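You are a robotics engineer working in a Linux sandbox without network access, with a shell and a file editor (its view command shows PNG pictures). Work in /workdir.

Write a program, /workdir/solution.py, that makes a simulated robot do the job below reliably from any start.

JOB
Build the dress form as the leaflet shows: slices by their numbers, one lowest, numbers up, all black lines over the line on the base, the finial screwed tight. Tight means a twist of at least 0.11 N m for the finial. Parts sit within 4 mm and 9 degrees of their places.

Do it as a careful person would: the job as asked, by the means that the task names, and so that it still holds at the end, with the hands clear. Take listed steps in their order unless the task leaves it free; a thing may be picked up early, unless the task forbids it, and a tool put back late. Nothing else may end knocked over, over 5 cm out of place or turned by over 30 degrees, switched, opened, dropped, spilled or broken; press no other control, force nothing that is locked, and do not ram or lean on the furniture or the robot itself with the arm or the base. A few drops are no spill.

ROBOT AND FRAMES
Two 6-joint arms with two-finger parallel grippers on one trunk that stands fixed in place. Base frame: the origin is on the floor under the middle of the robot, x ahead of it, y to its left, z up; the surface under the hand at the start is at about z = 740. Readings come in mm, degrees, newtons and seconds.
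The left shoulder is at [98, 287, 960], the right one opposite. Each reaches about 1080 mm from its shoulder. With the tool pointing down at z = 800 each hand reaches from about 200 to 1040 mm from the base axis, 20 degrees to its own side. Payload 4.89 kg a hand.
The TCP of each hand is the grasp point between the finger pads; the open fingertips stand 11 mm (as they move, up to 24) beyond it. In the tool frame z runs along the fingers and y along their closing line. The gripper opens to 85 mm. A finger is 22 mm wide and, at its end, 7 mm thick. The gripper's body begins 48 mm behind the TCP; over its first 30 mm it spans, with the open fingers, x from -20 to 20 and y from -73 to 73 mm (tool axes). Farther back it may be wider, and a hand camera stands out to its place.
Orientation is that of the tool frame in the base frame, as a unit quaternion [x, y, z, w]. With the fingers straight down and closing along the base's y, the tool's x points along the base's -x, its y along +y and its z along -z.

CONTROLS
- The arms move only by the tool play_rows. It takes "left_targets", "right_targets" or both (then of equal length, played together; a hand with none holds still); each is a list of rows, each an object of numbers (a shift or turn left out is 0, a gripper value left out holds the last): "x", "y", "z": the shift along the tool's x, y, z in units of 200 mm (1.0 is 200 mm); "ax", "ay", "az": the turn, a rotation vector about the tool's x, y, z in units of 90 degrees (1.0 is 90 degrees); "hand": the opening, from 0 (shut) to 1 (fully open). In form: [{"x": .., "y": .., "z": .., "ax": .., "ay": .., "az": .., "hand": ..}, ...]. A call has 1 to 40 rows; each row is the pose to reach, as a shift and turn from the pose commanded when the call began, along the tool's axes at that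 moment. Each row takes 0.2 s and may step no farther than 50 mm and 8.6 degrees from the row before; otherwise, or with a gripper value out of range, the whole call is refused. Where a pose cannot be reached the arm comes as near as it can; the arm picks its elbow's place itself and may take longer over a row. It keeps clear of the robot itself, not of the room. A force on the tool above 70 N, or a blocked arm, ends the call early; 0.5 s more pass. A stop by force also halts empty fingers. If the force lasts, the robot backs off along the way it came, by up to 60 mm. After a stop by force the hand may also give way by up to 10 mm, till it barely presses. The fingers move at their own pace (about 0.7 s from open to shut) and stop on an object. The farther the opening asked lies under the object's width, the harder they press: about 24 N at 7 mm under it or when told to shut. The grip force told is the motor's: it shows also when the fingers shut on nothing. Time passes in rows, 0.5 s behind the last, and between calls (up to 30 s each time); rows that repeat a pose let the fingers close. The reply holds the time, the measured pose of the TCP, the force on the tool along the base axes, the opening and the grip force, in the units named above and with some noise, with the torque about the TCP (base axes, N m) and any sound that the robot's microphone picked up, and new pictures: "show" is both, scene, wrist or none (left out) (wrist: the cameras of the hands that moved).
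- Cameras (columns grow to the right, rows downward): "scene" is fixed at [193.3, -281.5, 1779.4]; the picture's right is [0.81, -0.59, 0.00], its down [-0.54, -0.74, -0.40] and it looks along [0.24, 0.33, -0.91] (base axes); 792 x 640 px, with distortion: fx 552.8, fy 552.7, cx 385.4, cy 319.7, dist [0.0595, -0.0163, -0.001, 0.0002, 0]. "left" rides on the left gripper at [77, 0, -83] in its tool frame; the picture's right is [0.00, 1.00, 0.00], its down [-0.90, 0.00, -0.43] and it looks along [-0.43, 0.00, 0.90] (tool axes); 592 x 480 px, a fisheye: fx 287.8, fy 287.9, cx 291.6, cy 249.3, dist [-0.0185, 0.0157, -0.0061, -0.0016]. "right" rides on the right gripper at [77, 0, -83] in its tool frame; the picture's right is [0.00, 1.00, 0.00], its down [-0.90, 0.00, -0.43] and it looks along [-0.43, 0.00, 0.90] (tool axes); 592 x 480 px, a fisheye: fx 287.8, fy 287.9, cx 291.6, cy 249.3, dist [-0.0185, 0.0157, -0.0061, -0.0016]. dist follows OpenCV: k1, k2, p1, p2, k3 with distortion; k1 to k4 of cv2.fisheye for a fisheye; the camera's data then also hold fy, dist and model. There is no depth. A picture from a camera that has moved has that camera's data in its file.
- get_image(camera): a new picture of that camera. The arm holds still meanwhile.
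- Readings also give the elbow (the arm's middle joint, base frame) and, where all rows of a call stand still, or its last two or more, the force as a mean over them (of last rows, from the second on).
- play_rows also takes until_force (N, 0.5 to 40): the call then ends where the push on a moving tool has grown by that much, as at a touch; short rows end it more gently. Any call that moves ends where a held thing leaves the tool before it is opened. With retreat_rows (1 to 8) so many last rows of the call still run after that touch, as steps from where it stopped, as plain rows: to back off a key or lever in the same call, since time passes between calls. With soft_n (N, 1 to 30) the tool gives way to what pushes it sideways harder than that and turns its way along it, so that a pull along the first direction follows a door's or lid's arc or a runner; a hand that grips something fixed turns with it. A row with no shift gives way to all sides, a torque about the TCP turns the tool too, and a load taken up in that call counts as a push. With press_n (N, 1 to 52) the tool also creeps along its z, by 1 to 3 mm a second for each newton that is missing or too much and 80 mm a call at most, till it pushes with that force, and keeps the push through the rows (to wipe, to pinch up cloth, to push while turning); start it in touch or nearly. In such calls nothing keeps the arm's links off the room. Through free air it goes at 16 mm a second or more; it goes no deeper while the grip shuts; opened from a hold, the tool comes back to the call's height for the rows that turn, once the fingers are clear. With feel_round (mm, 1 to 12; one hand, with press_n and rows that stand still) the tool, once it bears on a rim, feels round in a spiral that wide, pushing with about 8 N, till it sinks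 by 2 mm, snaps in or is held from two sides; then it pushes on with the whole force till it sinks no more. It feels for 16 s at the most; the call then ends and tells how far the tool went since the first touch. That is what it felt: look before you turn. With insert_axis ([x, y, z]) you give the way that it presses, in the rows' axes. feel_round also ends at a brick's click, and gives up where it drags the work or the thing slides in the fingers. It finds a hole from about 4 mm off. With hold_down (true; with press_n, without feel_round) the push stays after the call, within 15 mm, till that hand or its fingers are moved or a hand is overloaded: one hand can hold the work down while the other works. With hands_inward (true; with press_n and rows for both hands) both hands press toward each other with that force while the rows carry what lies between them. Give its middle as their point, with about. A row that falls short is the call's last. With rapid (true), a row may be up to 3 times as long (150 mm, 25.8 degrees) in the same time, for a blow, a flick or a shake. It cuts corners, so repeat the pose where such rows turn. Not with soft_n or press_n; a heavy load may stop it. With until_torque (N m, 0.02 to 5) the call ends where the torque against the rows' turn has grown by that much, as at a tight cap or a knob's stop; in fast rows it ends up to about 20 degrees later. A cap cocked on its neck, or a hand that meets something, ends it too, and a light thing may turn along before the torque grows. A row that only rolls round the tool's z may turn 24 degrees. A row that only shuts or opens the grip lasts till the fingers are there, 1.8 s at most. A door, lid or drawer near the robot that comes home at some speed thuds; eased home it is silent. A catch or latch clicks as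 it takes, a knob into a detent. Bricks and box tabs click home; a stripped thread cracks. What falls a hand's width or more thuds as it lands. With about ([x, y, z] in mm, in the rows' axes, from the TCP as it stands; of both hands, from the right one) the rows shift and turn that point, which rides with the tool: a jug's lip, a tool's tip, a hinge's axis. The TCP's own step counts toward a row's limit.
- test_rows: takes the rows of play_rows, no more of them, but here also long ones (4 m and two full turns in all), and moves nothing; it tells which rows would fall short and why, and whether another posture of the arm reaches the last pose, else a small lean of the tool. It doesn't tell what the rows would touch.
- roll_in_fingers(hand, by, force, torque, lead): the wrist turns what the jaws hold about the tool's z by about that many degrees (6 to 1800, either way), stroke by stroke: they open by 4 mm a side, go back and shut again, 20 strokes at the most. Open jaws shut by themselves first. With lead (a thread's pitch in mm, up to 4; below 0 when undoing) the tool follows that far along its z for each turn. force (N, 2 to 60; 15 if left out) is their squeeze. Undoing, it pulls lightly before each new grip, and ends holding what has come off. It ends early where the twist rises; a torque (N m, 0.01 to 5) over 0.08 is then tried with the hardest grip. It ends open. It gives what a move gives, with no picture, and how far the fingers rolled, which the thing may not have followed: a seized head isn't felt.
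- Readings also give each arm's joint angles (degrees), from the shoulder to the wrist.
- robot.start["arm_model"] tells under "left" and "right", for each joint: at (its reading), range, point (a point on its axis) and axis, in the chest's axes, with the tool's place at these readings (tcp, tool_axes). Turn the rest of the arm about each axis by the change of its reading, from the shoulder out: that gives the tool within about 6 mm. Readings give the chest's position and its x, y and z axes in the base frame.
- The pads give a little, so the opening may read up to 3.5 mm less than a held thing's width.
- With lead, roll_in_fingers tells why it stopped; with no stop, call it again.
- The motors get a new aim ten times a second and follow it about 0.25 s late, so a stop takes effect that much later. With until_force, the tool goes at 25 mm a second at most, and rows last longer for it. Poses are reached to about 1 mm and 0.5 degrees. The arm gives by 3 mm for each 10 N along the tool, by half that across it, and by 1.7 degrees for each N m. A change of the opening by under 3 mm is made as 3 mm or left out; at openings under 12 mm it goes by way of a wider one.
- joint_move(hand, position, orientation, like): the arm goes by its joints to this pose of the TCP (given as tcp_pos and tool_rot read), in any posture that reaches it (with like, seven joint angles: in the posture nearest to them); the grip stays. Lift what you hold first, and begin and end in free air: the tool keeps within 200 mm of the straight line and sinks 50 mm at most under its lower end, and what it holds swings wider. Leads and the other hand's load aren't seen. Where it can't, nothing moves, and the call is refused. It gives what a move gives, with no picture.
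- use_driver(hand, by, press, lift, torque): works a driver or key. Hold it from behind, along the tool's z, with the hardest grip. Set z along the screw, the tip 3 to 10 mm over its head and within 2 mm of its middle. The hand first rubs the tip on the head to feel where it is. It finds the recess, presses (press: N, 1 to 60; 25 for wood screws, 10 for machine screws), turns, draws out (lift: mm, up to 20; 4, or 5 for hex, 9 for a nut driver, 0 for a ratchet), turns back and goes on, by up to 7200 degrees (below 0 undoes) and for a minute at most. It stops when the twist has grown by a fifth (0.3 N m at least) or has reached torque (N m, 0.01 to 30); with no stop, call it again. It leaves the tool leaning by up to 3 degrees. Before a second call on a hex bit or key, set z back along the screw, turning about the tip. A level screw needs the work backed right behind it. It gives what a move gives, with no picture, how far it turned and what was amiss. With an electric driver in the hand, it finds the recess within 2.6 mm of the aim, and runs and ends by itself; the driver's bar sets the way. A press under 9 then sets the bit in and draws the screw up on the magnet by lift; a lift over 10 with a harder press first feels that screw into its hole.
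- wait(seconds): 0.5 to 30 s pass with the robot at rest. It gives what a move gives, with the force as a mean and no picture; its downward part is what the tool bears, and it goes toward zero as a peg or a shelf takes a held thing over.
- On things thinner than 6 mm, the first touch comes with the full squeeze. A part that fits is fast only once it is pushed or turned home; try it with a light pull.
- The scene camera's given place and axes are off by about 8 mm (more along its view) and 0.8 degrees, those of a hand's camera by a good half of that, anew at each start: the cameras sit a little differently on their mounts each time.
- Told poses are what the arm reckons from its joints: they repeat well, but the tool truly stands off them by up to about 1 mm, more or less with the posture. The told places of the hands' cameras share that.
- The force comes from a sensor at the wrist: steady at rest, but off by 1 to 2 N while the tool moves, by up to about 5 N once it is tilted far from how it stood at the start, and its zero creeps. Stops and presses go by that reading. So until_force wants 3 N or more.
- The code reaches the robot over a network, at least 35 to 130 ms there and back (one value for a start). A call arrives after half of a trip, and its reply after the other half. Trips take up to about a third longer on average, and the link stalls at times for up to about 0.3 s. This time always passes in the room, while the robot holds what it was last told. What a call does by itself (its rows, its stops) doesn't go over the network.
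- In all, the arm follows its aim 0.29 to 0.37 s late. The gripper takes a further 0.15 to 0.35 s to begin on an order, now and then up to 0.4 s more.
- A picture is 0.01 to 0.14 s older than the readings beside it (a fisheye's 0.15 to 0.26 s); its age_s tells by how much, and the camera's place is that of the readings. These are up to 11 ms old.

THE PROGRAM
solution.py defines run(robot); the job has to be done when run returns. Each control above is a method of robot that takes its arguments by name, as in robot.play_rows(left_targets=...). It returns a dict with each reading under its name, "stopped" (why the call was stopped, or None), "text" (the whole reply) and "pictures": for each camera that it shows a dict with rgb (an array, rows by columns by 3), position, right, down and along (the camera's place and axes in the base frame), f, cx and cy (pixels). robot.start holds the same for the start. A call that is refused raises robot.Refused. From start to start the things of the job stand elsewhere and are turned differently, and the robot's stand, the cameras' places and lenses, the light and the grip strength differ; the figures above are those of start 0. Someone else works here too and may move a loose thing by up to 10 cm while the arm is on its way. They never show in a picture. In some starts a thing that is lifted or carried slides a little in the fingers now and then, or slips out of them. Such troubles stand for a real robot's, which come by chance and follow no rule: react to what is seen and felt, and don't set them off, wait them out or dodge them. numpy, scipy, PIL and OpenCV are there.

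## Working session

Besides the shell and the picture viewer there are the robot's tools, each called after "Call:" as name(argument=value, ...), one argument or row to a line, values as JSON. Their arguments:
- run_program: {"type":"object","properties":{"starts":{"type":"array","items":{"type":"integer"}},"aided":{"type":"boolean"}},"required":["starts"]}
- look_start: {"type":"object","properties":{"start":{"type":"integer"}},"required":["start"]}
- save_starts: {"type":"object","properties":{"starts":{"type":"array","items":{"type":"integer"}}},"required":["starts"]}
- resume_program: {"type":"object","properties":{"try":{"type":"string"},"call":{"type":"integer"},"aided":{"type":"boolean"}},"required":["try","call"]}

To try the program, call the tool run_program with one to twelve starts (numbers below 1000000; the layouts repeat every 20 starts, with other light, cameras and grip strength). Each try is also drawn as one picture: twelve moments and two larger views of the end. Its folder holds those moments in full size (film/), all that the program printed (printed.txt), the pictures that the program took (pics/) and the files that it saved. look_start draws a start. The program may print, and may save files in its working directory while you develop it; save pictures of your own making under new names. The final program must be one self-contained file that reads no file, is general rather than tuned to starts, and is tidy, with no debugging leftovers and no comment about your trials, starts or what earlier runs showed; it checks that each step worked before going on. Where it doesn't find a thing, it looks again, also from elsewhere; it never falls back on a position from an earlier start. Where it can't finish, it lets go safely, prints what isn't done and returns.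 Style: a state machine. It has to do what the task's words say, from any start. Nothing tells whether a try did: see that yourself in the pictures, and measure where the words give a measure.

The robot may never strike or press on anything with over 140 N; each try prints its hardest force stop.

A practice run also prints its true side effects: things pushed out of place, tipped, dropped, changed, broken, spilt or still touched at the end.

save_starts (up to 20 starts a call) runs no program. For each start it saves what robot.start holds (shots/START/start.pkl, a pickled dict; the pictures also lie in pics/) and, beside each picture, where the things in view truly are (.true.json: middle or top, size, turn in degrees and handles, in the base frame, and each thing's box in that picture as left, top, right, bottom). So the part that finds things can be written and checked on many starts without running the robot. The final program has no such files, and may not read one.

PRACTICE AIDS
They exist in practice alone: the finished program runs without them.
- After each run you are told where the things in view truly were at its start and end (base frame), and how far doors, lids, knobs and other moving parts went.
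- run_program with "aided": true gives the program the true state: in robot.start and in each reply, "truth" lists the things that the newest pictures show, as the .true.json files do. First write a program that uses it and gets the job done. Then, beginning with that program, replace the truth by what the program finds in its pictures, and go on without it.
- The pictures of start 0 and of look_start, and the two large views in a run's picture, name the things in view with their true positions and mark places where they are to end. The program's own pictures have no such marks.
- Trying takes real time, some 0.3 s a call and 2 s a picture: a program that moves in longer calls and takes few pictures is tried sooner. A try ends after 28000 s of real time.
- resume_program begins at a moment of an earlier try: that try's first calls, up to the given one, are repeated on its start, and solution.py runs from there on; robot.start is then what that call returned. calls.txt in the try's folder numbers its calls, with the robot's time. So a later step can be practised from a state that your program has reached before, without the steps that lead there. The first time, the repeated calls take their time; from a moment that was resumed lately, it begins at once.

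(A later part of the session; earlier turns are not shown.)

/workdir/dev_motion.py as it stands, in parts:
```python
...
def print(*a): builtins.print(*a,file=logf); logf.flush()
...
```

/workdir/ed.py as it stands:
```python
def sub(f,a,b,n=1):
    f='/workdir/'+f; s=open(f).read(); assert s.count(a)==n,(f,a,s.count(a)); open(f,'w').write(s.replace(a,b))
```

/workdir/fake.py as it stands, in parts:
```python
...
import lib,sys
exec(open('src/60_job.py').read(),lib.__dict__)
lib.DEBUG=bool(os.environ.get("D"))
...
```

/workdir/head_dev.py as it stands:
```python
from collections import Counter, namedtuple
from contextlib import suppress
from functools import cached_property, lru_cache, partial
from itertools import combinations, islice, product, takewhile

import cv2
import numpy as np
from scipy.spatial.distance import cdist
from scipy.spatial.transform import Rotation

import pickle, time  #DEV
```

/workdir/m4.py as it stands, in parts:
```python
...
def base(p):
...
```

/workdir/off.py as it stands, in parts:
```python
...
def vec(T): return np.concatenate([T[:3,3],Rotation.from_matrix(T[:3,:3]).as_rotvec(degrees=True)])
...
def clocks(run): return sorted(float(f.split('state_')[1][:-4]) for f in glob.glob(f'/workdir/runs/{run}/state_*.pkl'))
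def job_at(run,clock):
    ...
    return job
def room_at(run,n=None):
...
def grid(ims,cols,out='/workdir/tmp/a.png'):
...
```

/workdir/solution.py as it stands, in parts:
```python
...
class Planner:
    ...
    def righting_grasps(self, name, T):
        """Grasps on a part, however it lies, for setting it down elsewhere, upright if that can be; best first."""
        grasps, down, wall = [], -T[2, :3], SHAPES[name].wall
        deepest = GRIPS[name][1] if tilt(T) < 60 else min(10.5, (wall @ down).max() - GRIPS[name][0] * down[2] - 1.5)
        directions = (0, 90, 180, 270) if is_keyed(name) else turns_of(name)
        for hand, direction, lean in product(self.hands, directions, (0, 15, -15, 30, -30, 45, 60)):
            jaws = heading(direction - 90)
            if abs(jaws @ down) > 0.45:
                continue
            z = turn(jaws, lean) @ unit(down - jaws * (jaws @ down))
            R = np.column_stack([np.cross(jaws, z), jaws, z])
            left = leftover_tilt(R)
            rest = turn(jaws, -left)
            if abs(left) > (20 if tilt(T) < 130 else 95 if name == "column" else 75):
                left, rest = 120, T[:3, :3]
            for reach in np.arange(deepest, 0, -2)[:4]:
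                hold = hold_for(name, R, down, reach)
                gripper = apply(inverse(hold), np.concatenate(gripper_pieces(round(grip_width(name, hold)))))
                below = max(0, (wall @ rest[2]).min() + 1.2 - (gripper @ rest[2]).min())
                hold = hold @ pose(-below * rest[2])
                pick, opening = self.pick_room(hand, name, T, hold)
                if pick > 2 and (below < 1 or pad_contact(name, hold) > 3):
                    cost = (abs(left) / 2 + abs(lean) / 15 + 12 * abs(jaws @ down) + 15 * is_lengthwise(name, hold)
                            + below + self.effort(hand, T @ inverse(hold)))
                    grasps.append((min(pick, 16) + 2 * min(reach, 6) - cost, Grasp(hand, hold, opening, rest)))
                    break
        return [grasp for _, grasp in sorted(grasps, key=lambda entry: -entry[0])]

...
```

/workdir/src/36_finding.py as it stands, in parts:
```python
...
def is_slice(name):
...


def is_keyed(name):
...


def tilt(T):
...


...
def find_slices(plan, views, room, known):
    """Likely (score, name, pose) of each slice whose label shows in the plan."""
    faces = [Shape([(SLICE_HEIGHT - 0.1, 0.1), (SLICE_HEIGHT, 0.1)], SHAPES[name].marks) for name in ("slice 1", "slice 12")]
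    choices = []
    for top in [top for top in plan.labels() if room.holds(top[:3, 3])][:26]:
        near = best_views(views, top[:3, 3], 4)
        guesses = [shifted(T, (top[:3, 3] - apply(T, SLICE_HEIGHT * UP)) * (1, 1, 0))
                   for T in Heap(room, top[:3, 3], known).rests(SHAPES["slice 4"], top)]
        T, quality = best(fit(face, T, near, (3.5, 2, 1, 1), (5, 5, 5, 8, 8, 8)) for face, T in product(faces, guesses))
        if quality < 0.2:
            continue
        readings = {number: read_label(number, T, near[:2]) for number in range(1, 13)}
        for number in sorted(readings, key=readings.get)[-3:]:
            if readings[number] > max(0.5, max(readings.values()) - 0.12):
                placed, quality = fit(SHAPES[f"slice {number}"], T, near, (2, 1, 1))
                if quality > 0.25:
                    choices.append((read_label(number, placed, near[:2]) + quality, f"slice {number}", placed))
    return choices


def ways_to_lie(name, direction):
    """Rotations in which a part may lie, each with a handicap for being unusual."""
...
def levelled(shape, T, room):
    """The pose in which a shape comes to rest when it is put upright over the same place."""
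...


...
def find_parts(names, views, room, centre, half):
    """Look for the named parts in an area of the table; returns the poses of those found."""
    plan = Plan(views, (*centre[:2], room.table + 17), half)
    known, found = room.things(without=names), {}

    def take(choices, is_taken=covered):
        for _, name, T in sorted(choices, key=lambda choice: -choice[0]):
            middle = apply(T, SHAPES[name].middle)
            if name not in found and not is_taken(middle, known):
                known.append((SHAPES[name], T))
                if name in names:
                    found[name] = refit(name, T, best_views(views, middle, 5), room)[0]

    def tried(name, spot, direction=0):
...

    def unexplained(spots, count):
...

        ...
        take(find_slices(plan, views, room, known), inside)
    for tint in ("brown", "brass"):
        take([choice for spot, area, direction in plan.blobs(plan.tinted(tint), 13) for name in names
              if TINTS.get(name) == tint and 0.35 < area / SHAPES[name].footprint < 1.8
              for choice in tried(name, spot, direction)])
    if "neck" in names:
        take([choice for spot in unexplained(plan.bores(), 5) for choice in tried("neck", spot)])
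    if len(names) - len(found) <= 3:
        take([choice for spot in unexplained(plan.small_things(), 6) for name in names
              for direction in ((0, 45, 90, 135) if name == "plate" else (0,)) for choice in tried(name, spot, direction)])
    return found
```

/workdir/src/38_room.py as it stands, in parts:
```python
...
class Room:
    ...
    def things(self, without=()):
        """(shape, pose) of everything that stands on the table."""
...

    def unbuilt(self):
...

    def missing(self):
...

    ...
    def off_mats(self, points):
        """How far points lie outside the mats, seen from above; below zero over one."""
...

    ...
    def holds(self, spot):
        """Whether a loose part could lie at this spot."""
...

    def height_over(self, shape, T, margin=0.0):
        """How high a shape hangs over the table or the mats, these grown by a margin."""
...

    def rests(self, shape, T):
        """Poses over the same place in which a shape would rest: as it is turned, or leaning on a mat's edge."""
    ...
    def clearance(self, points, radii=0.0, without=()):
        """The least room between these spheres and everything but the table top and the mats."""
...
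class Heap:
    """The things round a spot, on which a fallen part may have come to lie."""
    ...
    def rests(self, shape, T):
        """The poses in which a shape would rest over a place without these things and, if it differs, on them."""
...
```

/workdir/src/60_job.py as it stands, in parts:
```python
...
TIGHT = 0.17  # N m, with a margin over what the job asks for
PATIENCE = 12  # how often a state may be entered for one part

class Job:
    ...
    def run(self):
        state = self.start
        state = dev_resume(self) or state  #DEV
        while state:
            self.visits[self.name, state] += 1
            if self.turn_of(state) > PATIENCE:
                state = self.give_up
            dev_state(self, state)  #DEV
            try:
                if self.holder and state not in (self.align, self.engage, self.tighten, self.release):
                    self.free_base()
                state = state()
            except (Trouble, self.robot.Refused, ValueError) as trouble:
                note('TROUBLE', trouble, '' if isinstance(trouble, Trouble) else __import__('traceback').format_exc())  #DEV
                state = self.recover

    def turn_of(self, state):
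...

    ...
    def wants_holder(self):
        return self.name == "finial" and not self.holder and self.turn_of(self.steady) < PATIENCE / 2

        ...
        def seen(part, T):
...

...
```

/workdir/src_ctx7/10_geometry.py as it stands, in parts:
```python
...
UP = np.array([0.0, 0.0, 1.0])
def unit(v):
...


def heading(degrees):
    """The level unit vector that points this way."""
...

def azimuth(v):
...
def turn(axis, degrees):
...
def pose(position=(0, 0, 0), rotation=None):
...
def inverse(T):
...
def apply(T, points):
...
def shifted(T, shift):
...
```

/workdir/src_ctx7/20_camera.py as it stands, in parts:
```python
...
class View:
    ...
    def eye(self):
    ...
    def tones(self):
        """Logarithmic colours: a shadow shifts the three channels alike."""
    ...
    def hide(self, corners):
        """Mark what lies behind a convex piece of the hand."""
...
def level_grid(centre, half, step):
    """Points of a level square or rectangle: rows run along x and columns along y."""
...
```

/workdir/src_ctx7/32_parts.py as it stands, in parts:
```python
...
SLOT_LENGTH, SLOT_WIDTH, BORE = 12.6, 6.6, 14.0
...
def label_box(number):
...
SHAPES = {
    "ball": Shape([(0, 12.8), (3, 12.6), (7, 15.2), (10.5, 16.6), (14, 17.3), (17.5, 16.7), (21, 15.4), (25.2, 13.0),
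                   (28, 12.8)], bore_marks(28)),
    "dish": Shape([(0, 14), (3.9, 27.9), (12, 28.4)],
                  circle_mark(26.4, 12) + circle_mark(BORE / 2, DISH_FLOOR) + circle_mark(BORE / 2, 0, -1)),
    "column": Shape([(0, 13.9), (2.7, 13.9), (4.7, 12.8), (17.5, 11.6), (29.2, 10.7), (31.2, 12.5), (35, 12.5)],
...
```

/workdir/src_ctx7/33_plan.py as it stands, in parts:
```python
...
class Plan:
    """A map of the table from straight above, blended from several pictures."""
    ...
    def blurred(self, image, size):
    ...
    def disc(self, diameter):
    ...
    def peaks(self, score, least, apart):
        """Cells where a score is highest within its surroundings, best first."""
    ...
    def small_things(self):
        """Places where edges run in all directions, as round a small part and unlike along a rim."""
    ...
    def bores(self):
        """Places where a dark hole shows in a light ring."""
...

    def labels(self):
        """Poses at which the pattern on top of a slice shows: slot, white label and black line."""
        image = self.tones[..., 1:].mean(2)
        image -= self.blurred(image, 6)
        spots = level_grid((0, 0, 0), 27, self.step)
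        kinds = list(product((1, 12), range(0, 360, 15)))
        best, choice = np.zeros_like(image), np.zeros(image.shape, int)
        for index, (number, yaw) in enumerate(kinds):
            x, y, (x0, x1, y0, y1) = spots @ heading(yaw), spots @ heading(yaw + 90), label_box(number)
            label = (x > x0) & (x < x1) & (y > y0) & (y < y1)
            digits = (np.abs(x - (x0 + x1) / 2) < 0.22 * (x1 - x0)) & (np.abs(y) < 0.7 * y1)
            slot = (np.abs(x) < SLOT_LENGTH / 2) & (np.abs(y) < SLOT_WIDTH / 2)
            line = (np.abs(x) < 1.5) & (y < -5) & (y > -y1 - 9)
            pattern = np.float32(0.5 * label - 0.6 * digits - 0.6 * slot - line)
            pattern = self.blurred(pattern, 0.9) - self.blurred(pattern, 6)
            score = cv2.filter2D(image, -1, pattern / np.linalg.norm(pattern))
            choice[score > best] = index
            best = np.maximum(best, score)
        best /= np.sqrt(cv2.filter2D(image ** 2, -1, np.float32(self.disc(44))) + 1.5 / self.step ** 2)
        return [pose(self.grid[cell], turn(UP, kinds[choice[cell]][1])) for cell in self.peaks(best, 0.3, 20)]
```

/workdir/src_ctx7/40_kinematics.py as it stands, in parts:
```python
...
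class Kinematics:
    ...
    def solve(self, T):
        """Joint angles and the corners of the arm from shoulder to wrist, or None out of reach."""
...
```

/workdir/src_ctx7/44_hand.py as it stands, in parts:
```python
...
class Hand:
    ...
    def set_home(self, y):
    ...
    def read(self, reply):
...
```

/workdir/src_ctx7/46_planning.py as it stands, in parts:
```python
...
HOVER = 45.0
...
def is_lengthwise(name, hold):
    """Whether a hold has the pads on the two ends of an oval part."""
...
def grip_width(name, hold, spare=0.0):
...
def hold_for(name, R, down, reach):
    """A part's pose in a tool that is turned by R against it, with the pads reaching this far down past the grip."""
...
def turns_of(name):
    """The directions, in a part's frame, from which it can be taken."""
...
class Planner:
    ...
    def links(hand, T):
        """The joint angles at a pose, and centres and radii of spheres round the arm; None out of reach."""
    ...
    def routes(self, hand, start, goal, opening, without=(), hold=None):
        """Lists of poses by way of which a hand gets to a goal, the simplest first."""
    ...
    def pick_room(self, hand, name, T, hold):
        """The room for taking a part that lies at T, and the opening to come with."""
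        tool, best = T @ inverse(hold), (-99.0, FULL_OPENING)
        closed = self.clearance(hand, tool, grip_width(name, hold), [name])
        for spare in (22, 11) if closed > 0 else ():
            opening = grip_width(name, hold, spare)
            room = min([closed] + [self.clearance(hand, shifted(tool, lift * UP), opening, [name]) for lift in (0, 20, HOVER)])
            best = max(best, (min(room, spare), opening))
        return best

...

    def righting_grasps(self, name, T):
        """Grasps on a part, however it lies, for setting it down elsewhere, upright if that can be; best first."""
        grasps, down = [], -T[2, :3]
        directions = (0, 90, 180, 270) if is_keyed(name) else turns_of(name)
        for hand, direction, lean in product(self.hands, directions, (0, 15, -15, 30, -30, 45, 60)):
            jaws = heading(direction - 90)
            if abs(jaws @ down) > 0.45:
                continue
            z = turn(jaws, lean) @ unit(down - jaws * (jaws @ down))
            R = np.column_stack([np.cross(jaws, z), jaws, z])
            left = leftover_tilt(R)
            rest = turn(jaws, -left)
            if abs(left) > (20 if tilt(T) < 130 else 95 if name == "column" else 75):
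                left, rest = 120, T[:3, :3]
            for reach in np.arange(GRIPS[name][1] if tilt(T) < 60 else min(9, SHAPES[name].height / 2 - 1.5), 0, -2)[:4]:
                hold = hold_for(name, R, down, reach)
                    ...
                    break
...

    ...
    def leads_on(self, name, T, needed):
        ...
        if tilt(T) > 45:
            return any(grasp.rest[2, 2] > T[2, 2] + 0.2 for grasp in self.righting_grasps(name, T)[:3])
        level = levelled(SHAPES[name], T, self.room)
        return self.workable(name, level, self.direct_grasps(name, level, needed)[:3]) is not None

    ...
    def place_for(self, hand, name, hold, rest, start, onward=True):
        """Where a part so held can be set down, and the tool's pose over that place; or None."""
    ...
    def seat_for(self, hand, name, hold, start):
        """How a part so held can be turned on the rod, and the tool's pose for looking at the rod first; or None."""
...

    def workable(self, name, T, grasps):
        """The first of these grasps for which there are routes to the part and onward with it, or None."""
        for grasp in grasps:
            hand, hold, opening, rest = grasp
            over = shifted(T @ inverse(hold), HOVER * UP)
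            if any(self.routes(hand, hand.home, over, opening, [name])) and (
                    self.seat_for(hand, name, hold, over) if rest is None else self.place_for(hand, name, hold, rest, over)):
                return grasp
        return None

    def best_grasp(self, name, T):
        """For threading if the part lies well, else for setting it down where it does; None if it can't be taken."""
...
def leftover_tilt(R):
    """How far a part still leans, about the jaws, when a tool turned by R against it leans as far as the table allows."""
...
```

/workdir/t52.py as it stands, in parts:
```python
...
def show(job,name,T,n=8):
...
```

```bash
cd /workdir && n=$(grep -n '== column plan' runs/014_start30/log.txt | head -1 | cut -d: -f1); sed -n "$n,\$p" runs/014_start30/log.txt | grep -v '  nb\|snap' | cut -c1-200 | head -64
```

```text
== column plan 175.8 cpu 23
grasp left [673.86  24.84 754.18   3.1   95.1   -2.86] tool az 176 lean 30 restage 95 47 
== column approach 175.8 cpu 25
l 40  [687.18  23.97 842.56] err [-0.68  0.23  0.74 -0.03 -0.05 -0.06] F [0.4 0.8 0.5] w 47.6 0.0 t 186.8  
l 3  [687.18  23.97 812.92] err [-0.88  0.33  0.28 -0.03 -0.05 -0.06] F [0.1 0.5 0.4] w 47.6 0.1 t 188.2  
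seen [-0.64  0.2  -0.38 -0.14 -0.5  -0.01] 0.59 False
== column grip 188.2 cpu 25
l 9 {'until_force': 4} [686.75  24.23 768.7 ] err [ 0.55 -0.13 -0.1   0.19 -0.03  0.33] F [0.8 0.1 0.1] w 47.6 0.1 t 191.0  
l 1  [686.75  24.23 768.7 ] err [ 0.45 -0.13 -0.1   0.19 -0.03  0.33] F [0.81 0.19 0.29] w 26.5 18.8 t 193.2  
l 1  [686.75  24.23 768.7 ] err [ 0.45 -0.13 -0.1   0.19 -0.03  0.33] F [0.79 0.22 0.28] w 26.5 19.5 t 194.2  
l 4  [686.75  24.23 813.7 ] err [ 0.05 -0.23  0.3   0.22 -0.14  0.22] F [ 0.5  0.9 -0.1] w 26.5 17.9 t 196.5  
== column set_down 196.5 cpu 26
l 14  [ 450.97 -117.34  814.32] err [ 0.13  0.14  0.38  0.11 -0.05 -0.14] F [0.4 0.4 0.3] w 26.5 18.1 t 201.2  
hold [-0.03  0.01 -0.11 -0.14  5.55  0.08] 0.67 0.49
l 3  [ 451.05 -117.26  787.46] err [ 0.25 -0.04 -0.16  0.05 -0.02 -0.06] F [0.  0.3 0.5] w 26.5 17.6 t 202.8  
l 16 {'until_force': 3} [ 451.13 -117.27  771.  ] err [ 0.17 -0.23  0.    0.03 -0.01 -0.04] F [ 0.9  0.6 -0.2] w 26.5 17.9 t 206.3 stopped in row 14 (left hand): the force on the tool changed by as mu
l 1  [ 451.13 -117.27  771.  ] err [ 0.17 -0.23  0.1   0.03 -0.01 -0.04] F [ 0.78  0.39 -0.24] w 41.1 0.1 t 207.8  
l 5  [ 451.13 -117.27  829.9 ] err [-0.03  0.07  0.3   0.03 -0.01 -0.04] F [ 0.   1.1 -0.8] w 41.1 0.0 t 209.6  
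== column plan 209.6 cpu 27
== column search 209.6 cpu 27
l 7  [ 440.25 -117.67  918.8 ] err [ 0.35  0.37  0.4  -0.11  0.    0.34] F [ 0.4 -0.4 -0.3] w 84.8 0.1 t 211.9  
l 12  [ 484.43 -168.57  909.05] err [-0.03 -0.23  0.25 -0.29 -0.06  0.23] F [-0.9 -1.  -0.2] w 84.8 0.0 t 215.4  
l 35  [484.43 -66.77 909.05] err [ 0.27 -0.13  0.45  0.03  0.33 -0.32] F [ 0.   0.4 -0.3] w 84.8 0.0 t 223.9  
try column [ 288.68 -215.19  757.  ] 0.14 90
try column [289.75  -0.72 757.  ] 0.13 0
try column [ 455.48 -117.76  757.  ] 0.64 94
try column [583.31 -72.98 757.  ] 0.28 88
still missing []
== column plan 223.9 cpu 28
grasp right [ 438.29 -116.65  754.81    3.09   94.79   -2.76] tool az -174 lean 36 restage 17 36 
== column approach 223.9 cpu 29
l 17  [ 340.  440. 1220.] err [-0.6   0.2   0.    0.    0.    0.11] F [ 0.5 -0.5 -0.1] w 84.8 0.1 t 230.5  
r 16  [ 464.5  -125.92  818.36] err [-0.1  -0.28  0.04  0.04  0.06 -0.09] F [-0.2  0.2  0.1] w 35.6 0.0 t 234.6  
seen [ 2.17 -0.16 -0.2   0.37 -2.11  0.01] 0.54 False
== column plan 234.6 cpu 30
grasp right [ 437.9  -116.79  752.67    3.31   92.67   -3.09] tool az 176 lean 0 restage 93 47 
== column approach 234.6 cpu 31
r 15  [ 459.82 -118.35  810.04] err [ 0.18 -0.25  0.06 -0.15  0.12  0.15] F [ 0.  -0.5  0.6] w 46.8 0.1 t 239.9  
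seen [-1.07 -0.39  0.06 -0.37  2.6  -0.02] 0.53 False
== column plan 239.9 cpu 31
grasp right [ 437.98 -117.18  753.73    3.1    95.28   -2.75] tool az 176 lean 0 restage 95 47 
== column approach 239.9 cpu 32
r 2  [ 459.84 -118.6   810.11] err [ 0.06  0.    0.09 -0.16  0.12 -0.21] F [-0.4 -0.3  0.5] w 46.8 0.0 t 242.5  
seen [ 0.19 -0.14 -0.08 -0.15 -0.05 -0.  ] 0.54 False
== column grip 242.5 cpu 32
r 10 {'until_force': 4} [ 459.73 -118.68  764.95] err [ 0.37  0.28  0.05 -0.07 -0.29  0.1 ] F [ 0.4 -0.3  0.2] w 46.8 0.1 t 245.5  
r 1  [ 459.73 -118.68  764.95] err [ 0.27  0.28  0.15 -0.07 -0.17  0.1 ] F [ 0.34 -0.31  0.38] w 26.0 19.3 t 247.9  
r 1  [ 459.73 -118.68  764.95] err [ 0.27  0.28  0.15 -0.07 -0.17  0.1 ] F [ 0.31 -0.32  0.36] w 26.0 19.6 t 248.9  
r 4  [ 459.73 -118.68  809.95] err [ 0.47  0.18  0.25 -0.07 -0.17  0.1 ] F [-0.1 -0.3  0.2] w 26.0 19.3 t 250.4  
== column set_down 250.4 cpu 32
r 2  [ 459.51 -117.89  812.07] err [ 0.29 -0.31  0.33 -0.06 -0.34  0.25] F [-0.2 -0.2  0.1] w 26.0 19.0 t 252.7  
hold [ 0.14 -0.5  -0.04  0.    0.    0.  ] 0.6 0.6
r 3  [ 459.6  -117.98  782.18] err [-0.3  -0.12 -0.28 -0.04 -0.12  0.17] F [-0.5 -0.1 -0.2] w 26.0 19.4 t 254.2  
r 16 {'until_force': 3} [ 459.5  -118.02  765.  ] err [-0.4   0.02  0.   -0.03 -0.08  0.12] F [ 0.1 -0.5  1.3] w 25.5 19.3 t 257.7 stopped in row 14 (right hand): the force on the tool changed by as m
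r 1  [ 459.5  -118.02  765.  ] err [-0.4   0.02  0.   -0.03 -0.08  0.12] F [-0.23 -0.52  0.98] w 40.8 0.1 t 259.1  
r 5  [ 459.5  -118.02  823.9 ] err [ 0.    0.22  0.1  -0.03 -0.08  0.12] F [ 0.6 -0.3 -0.5] w 40.8 0.1 t 260.9  
== column plan 260.9 cpu 33
== column search 260.9 cpu 33
r 6  [ 439.79 -118.23  918.8 ] err [ 0.01 -0.67  0.2   0.    0.23 -0.11] F [ 0.7 -0.1 -0.3] w 85.3 0.0 t 263.0  
r 12  [ 483.98 -169.12  909.05] err [-0.18 -0.28 -0.35  0.08  0.14  0.16] F [0.  0.7 0.5] w 85.3 0.1 t 266.5  
r 34  [483.98 -67.33 909.05] err [ 0.92 -0.27  0.05  0.12  0.   -0.16] F [ 0.2 -1.2  0.5] w 85.3 0.2 t 274.6  
try column [ 287.98 -206.13  757.  ] 0.11 90
try column [ 453.43 -117.72  757.  ] 0.55 93
try column [575.23 -71.7  757.  ] 0.22 88
```

```bash
cd /workdir && n=$(grep -n '== slice 11 recover' runs/014_start18/log.txt | head -1 | cut -d: -f1); sed -n "$n,\$p" runs/014_start18/log.txt | grep -v '  nb\|^[lr] [0-9]*  \[' | cut -c1-200 | head -50; echo; n=$(grep -n '== slice 11 plan' runs/014_start37/log.txt | head -1 | cut -d: -f1); sed -n "$n,\$p" runs/014_start37/log.txt | grep  '^==\|^grasp\|^hold\|^seen\|TROUBLE\|missing' | cut -c1-150 | head -90
```

```text
== slice 11 recover 890.5 cpu 45
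== slice 11 inspect 895.0 cpu 45
built [-0.89 -0.51 -0.01 -0.01  0.    0.34] 0.31 [0.52]
   snap 83
== slice 11 search 907.4 cpu 45
try slice 11 [389.5 -59.6 757. ] 0.17 148
try slice 11 [410.5 -44.6 757. ] 0.2 177
try slice 11 [449.5  60.4 757. ] 0.06 176
try slice 11 [459.5 -95.6 757. ] 0.1 179
try slice 11 [398.5  71.4 757. ] 0.06 179
try slice 11 [422.5  59.4 757. ] 0.49 172
still missing []
== slice 11 plan 922.0 cpu 49
grasp left [ 422.48   62.5   759.29 -125.85  119.8     8.21] tool az -88 lean 60 restage 64 65 
== slice 11 approach 922.0 cpu 50
seen [ 0.29  0.35  0.67 -0.84 -2.55  1.03] 0.49 False
   snap 85
== slice 11 plan 935.8 cpu 51
grasp left [ 422.14   62.3   758.58 -123.89  119.93   11.91] tool az -4 lean 32 restage 169 85 LENGTHWISE
== slice 11 approach 935.8 cpu 53
seen [-0.1  -0.21 -2.11  1.84 -0.25  0.12] 0.59 False
   snap 86
== slice 11 grip 949.0 cpu 53
l 9 {'until_force': 4} [419.34  61.71 768.7 ] err [-0.14  0.39 -0.1   0.07  0.07 -0.  ] F [ 1.4 -0.9 -0.2] w 85.3 0.2 t 951.6  
== slice 11 set_down 960.8 cpu 53
hold [ 0.51 -0.81  0.02 -0.    0.    0.31] 0.48 0.48
   snap 87
l 16 {'until_force': 3} [299.78 -52.65 768.3 ] err [ 0.02 -0.15  0.   -0.01 -0.08  0.06] F [ 1.4 -1.4 -0.3] w 69.6 5.0 t 969.5 stopped in row 12 (left hand): the force on the tool changed by as much a
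== slice 11 plan 972.5 cpu 54
== slice 11 search 972.5 cpu 54
try slice 11 [414.04 -52.6  757.  ] 0.16 179
try slice 11 [378.04 -47.6  757.  ] 0.08 179
try slice 11 [473.04 -91.6  757.  ] 0.12 151
try slice 11 [471.04 -22.6  757.  ] 0.15 146
try slice 11 [473.04 -59.6  757.  ] 0.21 160
try slice 11 [ 241.04 -176.6   757.  ] 0.04 179
try finial [ 529.08 -254.89  757.  ] 0.55 0
try cap [ 427.18 -394.36  757.  ] 0.59 0
try neck [280.35 164.83 757.  ] 0.71 0
try neck [306.35 -48.17 757.  ] 0.17 0
try neck [728.35 194.83 757.  ] 0.16 90
try neck [ 457.35 -101.17  757.  ] 0.17 93
try neck [454.35  -0.17 757.  ] 0.21 94
try slice 11 [386.35 -40.17 757.  ] 0.1 160
try slice 11 [408.35 -55.17 757.  ] 0.17 180
try slice 11 [737.35 193.83 757.  ] 0.05 180
try slice 11 [ 248.35 -461.17  757.  ] 0.04 180
try slice 11 [205.35 523.83 757.  ] 0.11 179
try slice 11 [ 545.35 -463.17  757.  ] 0.02 180
try slice 11 [454.35 -20.17 757.  ] 0.18 177

== slice 11 plan 932.9 cpu 41
grasp left [704.65 382.11 748.     0.     0.   -67.43] tool az -67 lean 55 direct 65 
== slice 11 approach 932.9 cpu 41
seen [-0.03 -0.24 -0.    0.    0.   -0.23] 0.54 True
== slice 11 grip 945.0 cpu 41
== slice 11 align 954.4 cpu 41
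TROUBLE stopped in row 15 (left hand): the held thing left the tool; the commanded pose is now the measured one 
== slice 11 recover 963.5 cpu 41
== slice 11 plan 968.0 cpu 41
== slice 11 search 968.0 cpu 41
still missing []
== slice 11 plan 980.1 cpu 46
grasp left [588.74 -65.62 751.13 157.2   84.76  -0.61] tool az 58 lean 60 restage 71 65 
== slice 11 approach 980.1 cpu 46
seen [-0.19  0.22 -0.82  2.61  1.63 -1.19] 0.36 False
== slice 11 grip 995.2 cpu 46
== slice 11 set_down 1005.9 cpu 47
hold [ 0.78  0.64  0.11 -0.22 -2.52  0.84] 0.56 0.45
== slice 11 plan 1018.7 cpu 47
== slice 11 search 1018.7 cpu 47
still missing []
== slice 11 plan 1036.2 cpu 50
grasp right [529.62  -0.59 740.     0.     0.   -55.47] tool az -55 lean 55 direct 65 
== slice 11 approach 1036.2 cpu 50
seen [ 0.03 -0.43 -0.    0.    0.    0.2 ] 0.48 True
== slice 11 grip 1048.7 cpu 50
== slice 11 align 1057.9 cpu 50
TROUBLE stopped in row 6 (right hand): the held thing left the tool; the commanded pose is now the measured one 
== slice 11 recover 1059.8 cpu 50
== slice 11 plan 1064.7 cpu 50
== slice 11 search 1064.7 cpu 50
still missing []
== slice 11 plan 1185.6 cpu 74
grasp left [603.25  62.83 752.57 178.1  -20.69   0.6 ] tool az 167 lean 15 restage 179 65 
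== slice 11 approach 1185.6 cpu 74
seen [-0.27 -0.63 -1.11  1.15 -1.47  0.85] 0.45 False
== slice 11 grip 1197.2 cpu 75
== slice 11 set_down 1206.5 cpu 75
hold [ 0.37 -0.39  0.13 -0.    0.01 -0.23] 0.46 0.46
== slice 11 plan 1216.4 cpu 75
== slice 11 search 1216.4 cpu 75
still missing []
== slice 11 plan 1232.3 cpu 79
grasp left [544.15 -19.37 751.69 177.29 -20.96   0.15] tool az 77 lean 60 restage 71 85 LENGTHWISE
== slice 11 approach 1232.3 cpu 80
seen [ 0.34  0.06  0.29  0.9  -1.83 -0.77] 0.45 False
== slice 11 grip 1245.8 cpu 80
== slice 11 set_down 1256.7 cpu 80
TROUBLE stopped in row 12 (left hand): the held thing left the tool; the commanded pose is now the measured one 
== slice 11 recover 1259.9 cpu 81
== slice 11 plan 1264.5 cpu 81
== slice 11 search 1264.5 cpu 81
still missing ['slice 11']
== slice 11 inspect 1379.3 cpu 101
== slice 11 search 1390.7 cpu 102
still missing ['slice 12']
== slice 11 plan 1449.1 cpu 113
grasp right [575.06 -43.19 751.61 179.61 -10.65  -0.56] tool az 173 lean 15 restage 180 65 
== slice 11 approach 1449.1 cpu 114
seen [-0.08  0.66 -1.28  1.12 -0.06  0.19] 0.43 False
== slice 11 grip 1464.1 cpu 114
== slice 11 set_down 1473.3 cpu 114
hold [ 0.08 -0.29 -0.04  0.   -0.01  0.32] 0.56 0.56
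== slice 11 plan 1483.1 cpu 114
== slice 11 search 1483.1 cpu 114
still missing []
== slice 11 give_up 1499.0 cpu 118
```

```bash
cd /workdir && cat > t57.py <<'EOF'
from t52 import *
for c in (175.8,234.6):
    job=job_at('014_start30',c); T=job.room.loose['column']; show(job,'column',T,6); P=job.planner; name='column'
    down=-T[2,:3]
    for hand,direction,lean in product(job.hands,turns_of(name),(30,45,60)):
        jaws=heading(direction-90)
        if abs(jaws@down)>0.2: continue
        z=turn(jaws,lean)@unit(down-jaws*(jaws@down)); R=np.column_stack([np.cross(jaws,z),jaws,z]); left=leftover_tilt(R)
        if abs(left)>20: continue
        out=[]
        for reach in (10.5,8.5,6.5,4.5):
            hold=hold_for(name,R,down,reach); tool=T@inverse(hold); L=P.links(hand,tool)
            out.append(round(P.pick_room(hand,name,T,hold)[0],1))
        s=hand.arm.solve(tool)
        print('   ',hand.side,direction,lean,round(left),'az',round(azimuth(tool[:,0])),out,s and s[0].round(),s and s[1][3:,2].round())
EOF
python3 t57.py
```

```text
column [673.86  24.84 754.18   3.1   95.1   -2.86] 95 9 477 0.3
   left 176 30 rest 95 47 contact 23.5
   left 176 15 rest 95 47 contact 23.5
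   left 176 0 rest 95 47 contact 22.0
   left -4 30 rest 95 47 contact 23.5
   left -4 45 rest 95 47 contact 21.0
   left -4 15 rest 95 47 contact 23.5
  BEST left 176 30 rest 95 2122 1.6
    left 180 30 -17 az 176 [-99.0, -99.0, -99.0, -99.0] [19. 65. 40. 76. 82. 13.] [1032. 1032.  984.]
    left 180 45 -14 az 176 [-99.0, -99.0, -99.0, -99.0] None None
    left 180 60 0 az 176 [-99.0, -99.0, -99.0, -99.0] None None
    right 180 30 -17 az 176 [-99.0, -99.0, -99.0, -99.0] [21. 69. 34. 75. 78. 22.] [1030. 1030.  983.]
    right 180 45 -14 az 176 [-99.0, -99.0, -99.0, -99.0] None None
    right 180 60 0 az 176 [-99.0, -99.0, -99.0, -99.0] None None
column [ 437.9  -116.79  752.67    3.31   92.67   -3.09] 93 14 378 0.2
   right 176 0 rest 93 47 contact 22.0
   right 176 15 rest 93 47 contact 23.0
   right -4 15 rest 93 47 contact 23.0
   right -4 30 rest 93 47 contact 23.5
   right 176 30 rest 93 47 contact 23.5
   right -4 45 rest 93 47 contact 21.0
  BEST right 176 0 rest 93 1608 1.1
    left 180 30 -15 az 176 [-99.0, -99.0, -99.0, -99.0] [36. 50. 72. 96. 75. 28.] [1027. 1027.  983.]
    left 180 45 -12 az 176 [-99.0, -99.0, -99.0, -99.0] [34. 58. 58. 75. 69. 22.] [1009. 1009.  943.]
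    left 180 60 0 az 176 [-99.0, -99.0, -99.0, -99.0] [32. 70. 40. 53. 66. 15.] [973. 973. 890.]
    right 180 30 -15 az 176 [-99.0, -99.0, -99.0, -99.0] [ 16.  33. 104. 109.  80.  18.] [1031. 1031.  983.]
    right 180 45 -12 az 176 [-99.0, -99.0, -99.0, -99.0] [15. 41. 93. 90. 77. 13.] [1012. 1012.  943.]
    right 180 60 0 az 176 [-99.0, -99.0, -99.0, -99.0] [13. 50. 82. 73. 75.  9.] [975. 975. 890.]
```

```bash
cd /workdir && ls runs/014_start18/room*.pkl | tr '\n' ' '; cat > t58.py <<'EOF'
from off import *
room,views=room_at('014_start18',88); c=np.array([305,-49,757.])
ims=[]
for vs in (views[:3],views):
    plan=Plan(vs,c+(60,0,0),170); im=np.clip(np.exp(plan.tones)-12,0,255).astype(np.uint8)[:,:,::-1].copy(); im=cv2.resize(im,None,fx=2,fy=2)
    for kind,col in ((plan.small_things(),(0,0,255)),(plan.bores(),(255,0,0))):
        for k,s in enumerate(kind[:25]):
            p=((s-plan.grid[0,0])[[1,0]]*2).astype(int); cv2.circle(im,tuple(map(int,p)),4,col,1); cv2.putText(im,str(k),(int(p[0])+5,int(p[1])),0,0.4,col)
    ims.append(im)
grid(ims,2)
EOF
python3 t58.py
```

```text
runs/014_start18/room001.pkl runs/014_start18/room044.pkl runs/014_start18/room084.pkl runs/014_start18/room088.pkl runs/014_start18/room090.pkl runs/014_start18/room092.pkl runs/014_start18/room094.pkl runs/014_start18/room096.pkl runs/014_start18/room098.pkl runs/014_start18/room100.pkl runs/014_start18/room102.pkl runs/014_start18/room104.pkl runs/014_start18/room106.pkl runs/014_start18/room108.pkl 
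```

View /workdir/tmp/a.png

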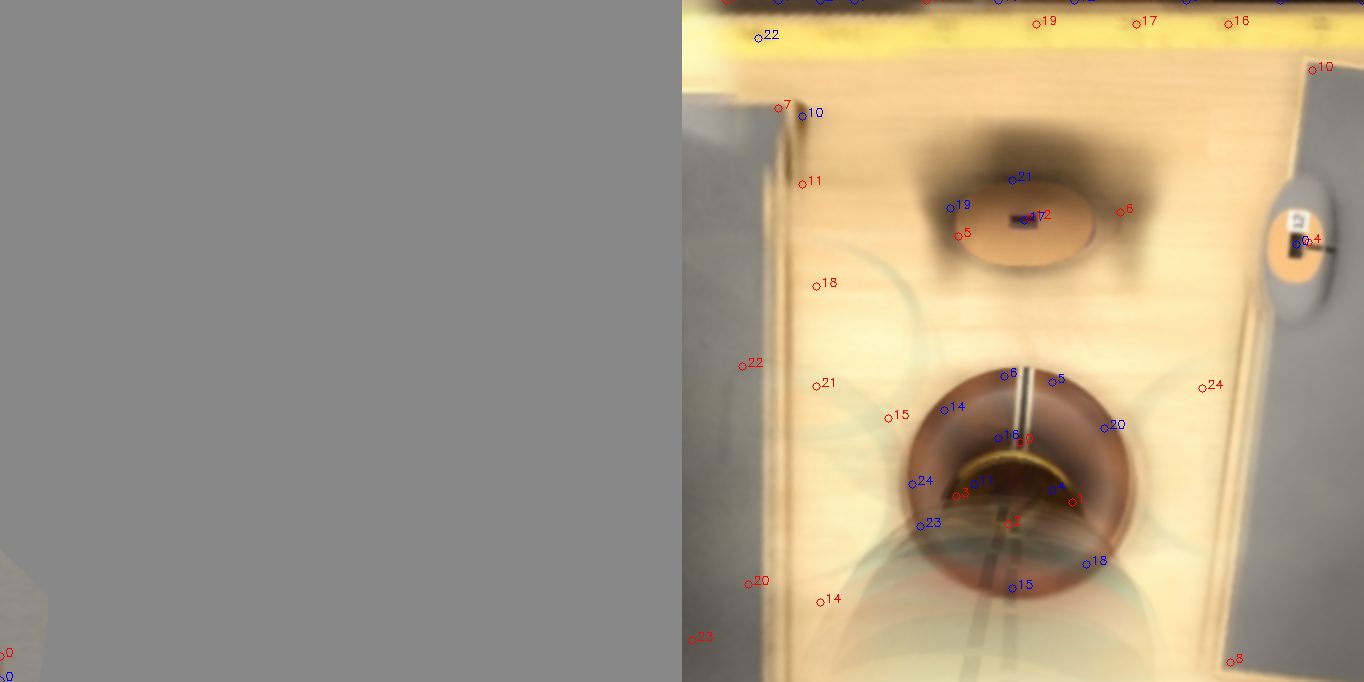

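```bash
cd /workdir && python3 - <<'EOF'
from ed import sub
A='src/33_plan.py'
s=open(A).read(); i=s.index('    def labels(self):')
s=s[:i]+'''    def matches(self, patterns, size, least):
        """Poses at which one of these patterns shows, best first; a pattern gives the shade at each x and y."""
        image = self.tones[..., 1:].mean(2)
        image -= self.blurred(image, 6)
        spots = level_grid((0, 0, 0), 27, self.step)
        scores, yaws = np.zeros_like(image), np.zeros(image.shape)
        for pattern, yaw in product(patterns, range(0, 360, 15)):
            shades = np.float32(pattern(spots @ heading(yaw), spots @ heading(yaw + 90)))
            shades = self.blurred(shades, 0.9) - self.blurred(shades, 6)
            score = cv2.filter2D(image, -1, shades / np.linalg.norm(shades))
            yaws[score > scores] = yaw
            scores = np.maximum(scores, score)
        scores /= np.sqrt(cv2.filter2D(image ** 2, -1, np.float32(self.disc(size))) + 1.5 / self.step ** 2)
        return [pose(self.grid[cell], turn(UP, yaws[cell])) for cell in self.peaks(scores, least, 20)]


def slot_pattern(x, y):
    """The underside of a slice: nothing but the slot."""
    return -0.6 * ((np.abs(x) < SLOT_LENGTH / 2) & (np.abs(y) < SLOT_WIDTH / 2))


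def top_pattern(number, x, y):
    """The top of a slice: slot, white label and black line."""
    x0, x1, y0, y1 = label_box(number)
    label = (x > x0) & (x < x1) & (y > y0) & (y < y1)
    digits = (np.abs(x - (x0 + x1) / 2) < 0.22 * (x1 - x0)) & (np.abs(y) < 0.7 * y1)
    line = (np.abs(x) < 1.5) & (y < -5) & (y > -y1 - 9)
    return slot_pattern(x, y) + 0.5 * label - 0.6 * digits - line


'''
open(A,'w').write(s)
F='src/36_finding.py'
sub(F,"""    for top in [top for top in plan.labels() if room.holds(top[:3, 3])][:26]:
""","""    tops = plan.matches([partial(top_pattern, 1), partial(top_pattern, 12)], 44, 0.3)
    for top in [top for top in tops if room.holds(top[:3, 3])][:26]:
""")
sub(F,"""    plan = Plan(views, (*centre[:2], room.table + 17), half)
""","""    for view, (name, T) in product(views, room.built.items()):
        view.hide(apply(room.base @ T, SHAPES[name].wall.reshape(-1, 3)))
    centre = np.append(centre[:2], room.table + 17)
    plan = Plan(views, centre, half)
""")
sub(F,"""        take([choice for spot in unexplained(plan.small_things(), 6) for name in names
""","""        slots = unexplained([T[:3, 3] for T in plan.matches([slot_pattern], 28, 0.3)], 4)
        take([choice for spot in slots for name in filter(is_slice, names) for choice in tried(name, spot)])
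        take([choice for spot in unexplained([centre] + plan.small_things(), 8) for name in names
""")
P='src/46_planning.py'
sub(P,"""            best = max(best, (min(room, spare), opening))""","""            best = max(best, (min(room, opening - grip_width(name, hold)), opening))""")
sub(P,"def righting_grasps(self, name, T):","def righting_grasps(self, name, T, needed=2):")
sub(P,"if pick > 2 and (below < 1","if pick > needed and (below < 1")
sub(P,"""            return any(grasp.rest[2, 2] > T[2, 2] + 0.2 for grasp in self.righting_grasps(name, T)[:3])
""","""            return any(grasp.rest[2, 2] > T[2, 2] + 0.2 and self.reaches(name, T, grasp)
                       for grasp in self.righting_grasps(name, T, needed)[:3])
""")
sub(P,'''    def workable(self, name, T, grasps):''','''    def reaches(self, name, T, grasp):
        """Whether a hand has a route from its home to where it hovers for this grasp."""
        over = shifted(T @ inverse(grasp.hold), HOVER * UP)
        return any(self.routes(grasp.hand, grasp.hand.home, over, grasp.opening, [name]))

    def workable(self, name, T, grasps):''')
sub(P,"""            hand, hold, opening, rest = grasp
            over = shifted(T @ inverse(hold), HOVER * UP)
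            if any(self.routes(hand, hand.home, over, opening, [name])) and (
                    self.seat_for(hand, name, hold, over) if rest is None else self.place_for(hand, name, hold, rest, over)):
                return grasp
""","""            hand, hold, _, rest = grasp
            over = shifted(T @ inverse(hold), HOVER * UP)
            if self.reaches(name, T, grasp) and (self.seat_for(hand, name, hold, over) if rest is None
                                                 else self.place_for(hand, name, hold, rest, over)):
                return grasp
""")
J='src/60_job.py'
sub(J,"PATIENCE = 12  # how often a state may be entered for one part","PATIENCE = 30  # how often a state may be entered for one part\nSEARCHES = 9  # how often a part may be missed")
sub(J,"if self.turn_of(state) > PATIENCE:","if self.turn_of(state) > PATIENCE or self.turn_of(self.inspect) > SEARCHES:")
sub(J,"self.turn_of(self.steady) < PATIENCE / 2","self.turn_of(self.steady) < 6")
EOF
cat > t59.py <<'EOF'
from t52 import *
import off
off.DEBUG=True
room,views=room_at('014_start18',88); t=time.time()
print({k:vec(T) for k,T in find_parts(room.missing(),views,room,room.base[:3,3],(300,600)).items()},time.time()-t)
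plan=Plan(views,(*room.base[:2,3],757),(300,600)); print([T[:2,3] for T in plan.matches([slot_pattern],28,0.3) if room.holds(T[:3,3])][:8])
off.DEBUG=False
for run in ('014_start37','014_start5','014_start32'):
  for f in sorted(glob.glob(f'runs/{run}/room*.pkl'))[1:]:
    n=int(f[-7:-4]); room,views=room_at(run,n); name=room.unbuilt()[0]; old=room.loose.pop(name,None); t=time.time()
    if old is not None and tilt(old)<30: continue
    found=find_parts(room.missing(),views,room,room.base[:3,3],(300,600))
    print(run,n,name,old is not None and vec(old),{k:(vec(T)[:3],round(tilt(T))) for k,T in found.items()},round(time.time()-t,1),flush=True)
EOF
timeout 550 python3 t59.py
```

```text
try slice 11 [305.35 -48.17 757.  ] 0.44 180
try slice 11 [ 253.35 -159.17  757.  ] 0.05 165
try slice 11 [737.35 529.83 757.  ] 0.02 180
try slice 11 [258.35 394.83 757.  ] 0.01 165
{'slice 11': array([ 303.6 ,  -48.35,  751.04,  126.42, -127.62,   -0.73])} 5.357361078262329
[array([317.35,  87.83]), array([305.35, -48.17]), array([ 253.35, -159.17]), array([737.35, 529.83]), array([258.35, 394.83]), array([382.35, -59.17]), array([220.35, 547.83]), array([304.35, 547.83])]
014_start37 85 slice 11 [588.74 -65.62 751.13 157.2   84.76  -0.61] {'slice 11': (array([704.65, 382.11, 748.  ]), 0)} 5.1
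014_start37 90 slice 11 [603.25  62.83 752.57 178.1  -20.69   0.6 ] {'slice 11': (array([603.33,  62.85, 752.29]), 179)} 6.3
014_start37 93 slice 11 [544.15 -19.37 751.69 177.29 -20.96   0.15] {'slice 11': (array([603.3 ,  62.8 , 752.45]), 179)} 6.2
014_start37 95 slice 11 False {'slice 11': (array([574.31, -43.32, 751.31]), 179)} 6.0
014_start37 97 slice 11 [575.06 -43.19 751.61 179.61 -10.65  -0.56] {'slice 11': (array([575.06, -43.19, 751.61]), 180)} 8.4
014_start37 100 slice 11 [543.29 -20.77 752.94 178.25 -11.43   0.8 ] {} 8.1
014_start5 111 slice 12 [ 260.27  122.26  760.37    0.39 -179.53    4.27] {'slice 12': (array([244.04, 124.77, 748.  ]), 0)} 5.1
014_start32 67 slice 9 [434.   -34.53 752.53 136.84 114.03  -1.43] {'slice 9': (array([451.6 , 209.99, 748.  ]), 0)} 4.8
014_start32 106 finial [395.27 -78.05 747.53   9.3   75.59 -10.89] {'finial': (array([ 665.72, -204.72,  747.65]), 75)} 3.6
014_start32 110 finial [395.27 -78.07 747.63  27.88  71.07  13.34] {'finial': (array([395.02, -78.17, 747.55]), 77)} 3.1
```

```bash
cd /workdir && cat > t60.py <<'EOF'
from t52 import *
def chain_(job,name,T):
    P=job.planner; out=[]; t=time.time(); P.checks=0
    for k in range(5):
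        for h in job.hands: h.aim=h.home; h.part=None
        job.room.loose[name]=T; g=P.best_grasp(name,T)
        if g is None: out.append('NONE'); break
        tool=T@inverse(g.hold); out.append(f"{g.hand.side[0]} az{azimuth(tool[:,0]):.0f} lean{180-tilt(tool):.0f} room{P.pick_room(g.hand,name,T,g.hold)[0]:.0f}"+'L'*is_lengthwise(name,g.hold))
        if g.rest is None: break
        g.hand.aim=over=shifted(tool,HOVER*UP); del job.room.loose[name]
        T=P.place_for(g.hand,name,g.hold,g.rest,over)[0]; out[-1]+=f' ->{tilt(T):.0f} at {T[0,3]:.0f},{T[1,3]:.0f}'
        if tilt(T)<75 and (name!='column' or tilt(T)<30) and (name!='finial' or tilt(T)<30): T=levelled(SHAPES[name],T,job.room)
    print(name,' | '.join(out),P.checks,round(time.time()-t),flush=True)
if __name__=='__main__':
  for run in sorted(glob.glob('runs/014*')):
    run=run[5:]; seen=set()
    for c in clocks(run):
        job=job_at(run,c); name=job.name
        if name in job.room.loose and tilt(job.room.loose[name])>45 and name not in seen:
            seen.add(name); print(run[9:],c,round(tilt(job.room.loose[name])),end=' '); chain_(job,name,job.room.loose[name])
EOF
timeout 570 python3 t60.py
```

```text
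18 922.0 172 slice 11 l az-88 lean60 room22 ->64 at 302,-52 | l az-120 lean55 room19 1562 2
21 230.2 177 plate r az-63 lean60 room15L ->70 at 358,-96 | r az-150 lean0 room22 ->0 at 358,-96 | l az-120 lean55 room21 1871 2
30 175.8 95 column l az176 lean30 room15 ->95 at 438,-116 | r az-174 lean35 room15 ->17 at 438,-116 | r az110 lean55 room20 5721 4
31 165.5 95 column l az179 lean0 room22 ->95 at 354,-22 | l az29 lean30 room9 ->3 at 354,-22 | r az-80 lean55 room22 8979 7
32 727.8 178 slice 9 r az-102 lean60 room11 ->74 at 396,-79 | r az-60 lean55 room22 1361 2
32 1026.2 76 finial r az160 lean31 room8 ->76 at 397,-79 | r az-43 lean17 room22 ->0 at 397,-79 | r az-60 lean0 room22 4802 5
33 201.0 170 plate r az-52 lean16 room22 ->170 at 543,-21 | l az88 lean60 room22 ->64 at 543,-21 | r az-90 lean55 room22 3669 3
35 63.5 73 ball r az82 lean18 room21 ->0 at 323,-28 | r az120 lean55 room22 1945 2
37 980.1 179 slice 11 l az58 lean60 room20 ->71 at 544,-20 | r az-60 lean55 room22 1124 1
5 1372.8 177 slice 12 l az176 lean60 room4 ->72 at 298,-74 | r az-90 lean55 room13 1274 1
```

```bash
cd /workdir && python3 - <<'EOF'
from ed import sub
P='src/46_planning.py'
sub(P,"directions = (0, 90, 180, 270) if is_keyed(name) else turns_of(name)","directions = (0, 90, 180, 270) if is_keyed(name) else azimuth(down) + np.array(turns_of(name))")
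sub(P,"self.righting_grasps(name, T, needed)[:3])","self.righting_grasps(name, shifted(T, -1.5 * UP), needed)[:3])")
EOF
cat >> t60.py <<'EOF'
  job=job_at('013_start0',1561); chain_(job,'neck',job.room.loose['neck'])
  job=job_at('013_start18',820.8); chain_(job,'slice 10',job.room.loose['slice 10'])
EOF
timeout 570 python3 t60.py
```

```text
18 922.0 172 slice 11 l az-88 lean60 room22 ->64 at 302,-52 | l az-120 lean55 room19 1562 2
21 230.2 177 plate r az-63 lean60 room15L ->70 at 358,-96 | r az-150 lean0 room22 ->0 at 358,-96 | l az-120 lean55 room21 1871 2
30 175.8 95 column l az176 lean30 room15 ->95 at 438,-116 | l az56 lean30 room19 ->3 at 438,-116 | r az-100 lean55 room22 8170 6
31 165.5 95 column l az179 lean0 room22 ->95 at 354,-22 | l az59 lean30 room22 ->3 at 354,-22 | r az-80 lean55 room22 8073 6
32 727.8 178 slice 9 r az-102 lean60 room11 ->74 at 396,-79 | r az-60 lean55 room22 1361 1
32 1026.2 76 finial r az163 lean0 room3 ->76 at 397,-79 | r az-47 lean15 room17 ->0 at 397,-79 | r az-60 lean0 room22 6602 6
33 201.0 170 plate r az-52 lean16 room22 ->170 at 543,-21 | l az88 lean60 room22 ->64 at 543,-21 | r az-90 lean55 room22 3643 3
35 63.5 73 ball r az87 lean15 room21 ->0 at 323,-28 | r az130 lean55 room22 2044 2
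37 980.1 179 slice 11 l az58 lean60 room20 ->71 at 544,-20 | r az-60 lean55 room22 1124 1
5 1372.8 177 slice 12 l az176 lean60 room4 ->72 at 298,-74 | r az-90 lean55 room13 1274 1
neck l az124 lean36 room6 ->19 at 371,42 | l az70 lean55 room22 2660 3
slice 10 r az-158 lean60 room11L ->0 at 252,-26 | l az-150 lean55 room22 947 1
```

```bash
cd /workdir && cat > t61.py <<'EOF'
from t60 import *
import io, contextlib
rng=np.random.default_rng(int(sys.argv[1])); runs=[r[5:] for r in sorted(glob.glob('runs/014*')) if '30' not in r]
t0=time.time(); n=0
while time.time()-t0<520:
    run=rng.choice(runs); job=job_at(run,rng.choice(clocks(run))); name=job.name; room=job.room
    if name is None or (is_slice(name) and rng.random()<0.5): continue
    shape=SHAPES[name]; room.loose.pop(name,None); job.hands[1].set_home(np.clip(room.wall + 230, -480, -320))
    ways=ways_to_lie(name,0); kinds={round(tilt(pose(rotation=R))):R for R,_ in ways}; kinds[0]=np.eye(3)
    R=turn(UP,rng.uniform(0,360))@kinds[rng.choice(list(kinds))]
    spot=room.base[:3,3]+(rng.uniform(-260,130),rng.normal(0,200),0)
    if not room.holds(spot): continue
    T=Heap(room,spot,room.things()).rests(shape,pose(spot-R@shape.middle,R))[-1]
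    if room.clearance(apply(T,shape.solid),0.0)<-2.5 or T[2,3]>775: continue
    if tilt(T)<0.2 and abs(room.height_over(shape,T))>0.5: T=T@pose(rotation=turn([1,0,0],0.5))
    buf=io.StringIO()
    with contextlib.redirect_stdout(buf): chain_(job,name,T)
    line=buf.getvalue().strip(); n+=1
    if 'NONE' in line or line.count('|')>2:
        print(run[9:],(T[:3,3]-room.base[:3,3]).round(),'tilt',round(tilt(T)),'clear',round(room.clearance(apply(T,shape.solid),0.0)),'offmat',round(float(room.off_mats(apply(T,shape.middle)))),line,flush=True)
        pickle.dump((run,room.__dict__,name,T),open(f'tmp/case{sys.argv[1]}_{n}.pkl','wb')); print('   case',f'{sys.argv[1]}_{n}')
print('cases',n)
EOF
(timeout 575 python3 t61.py 1 > tmp/o0.txt 2>&1 &); timeout 575 python3 t61.py 2 > tmp/o1.txt 2>&1; sleep 3; cat tmp/o0.txt tmp/o1.txt | paste - - | cut -c1-260
```

```text
0 [-253. -149.   17.] tilt 171 clear 337 offmat 18 slice 3 r az-157 lean45 room22 ->171 at 372,42 | r az110 lean60 room16 ->64 at 372,42 | l az180 lean0 room22 ->0 at 372,42 | r az120 lean55 room15 3388 3	   case 1_35
35 [ -14. -356.   17.] tilt 180 clear -2 offmat -109 cap NONE 143879 130	   case 1_40
9 [120. 113.  12.] tilt 180 clear -1 offmat 49 slice 3 NONE 180 0	   case 1_56
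18 [-241. -236.    0.] tilt 0 clear 0 offmat 39 slice 10 NONE 196 0	   case 1_57
9 [  61. -218.   17.] tilt 180 clear -2 offmat -27 cap NONE 149000 135	32 [-30.   8.  28.] tilt 52 clear -2 offmat 101 cap NONE 168 0
   case 2_23	33 [-151. -346.   25.] tilt 156 clear -2 offmat -93 plate NONE 656 0
   case 2_29	39 [17. 56. 21.] tilt 128 clear -2 offmat 82 cap NONE 119581 96
   case 2_71	18 [-43.  -4.  17.] tilt 32 clear -2 offmat 118 slice 9 NONE 168 0
   case 2_100	21 [-253. -218.   10.] tilt 177 clear -2 offmat 33 plate NONE 62544 24
   case 2_158	0 [-1. 60. 21.] tilt 156 clear -2 offmat 66 slice 6 NONE 82435 28
   case 2_162	cases 198
```

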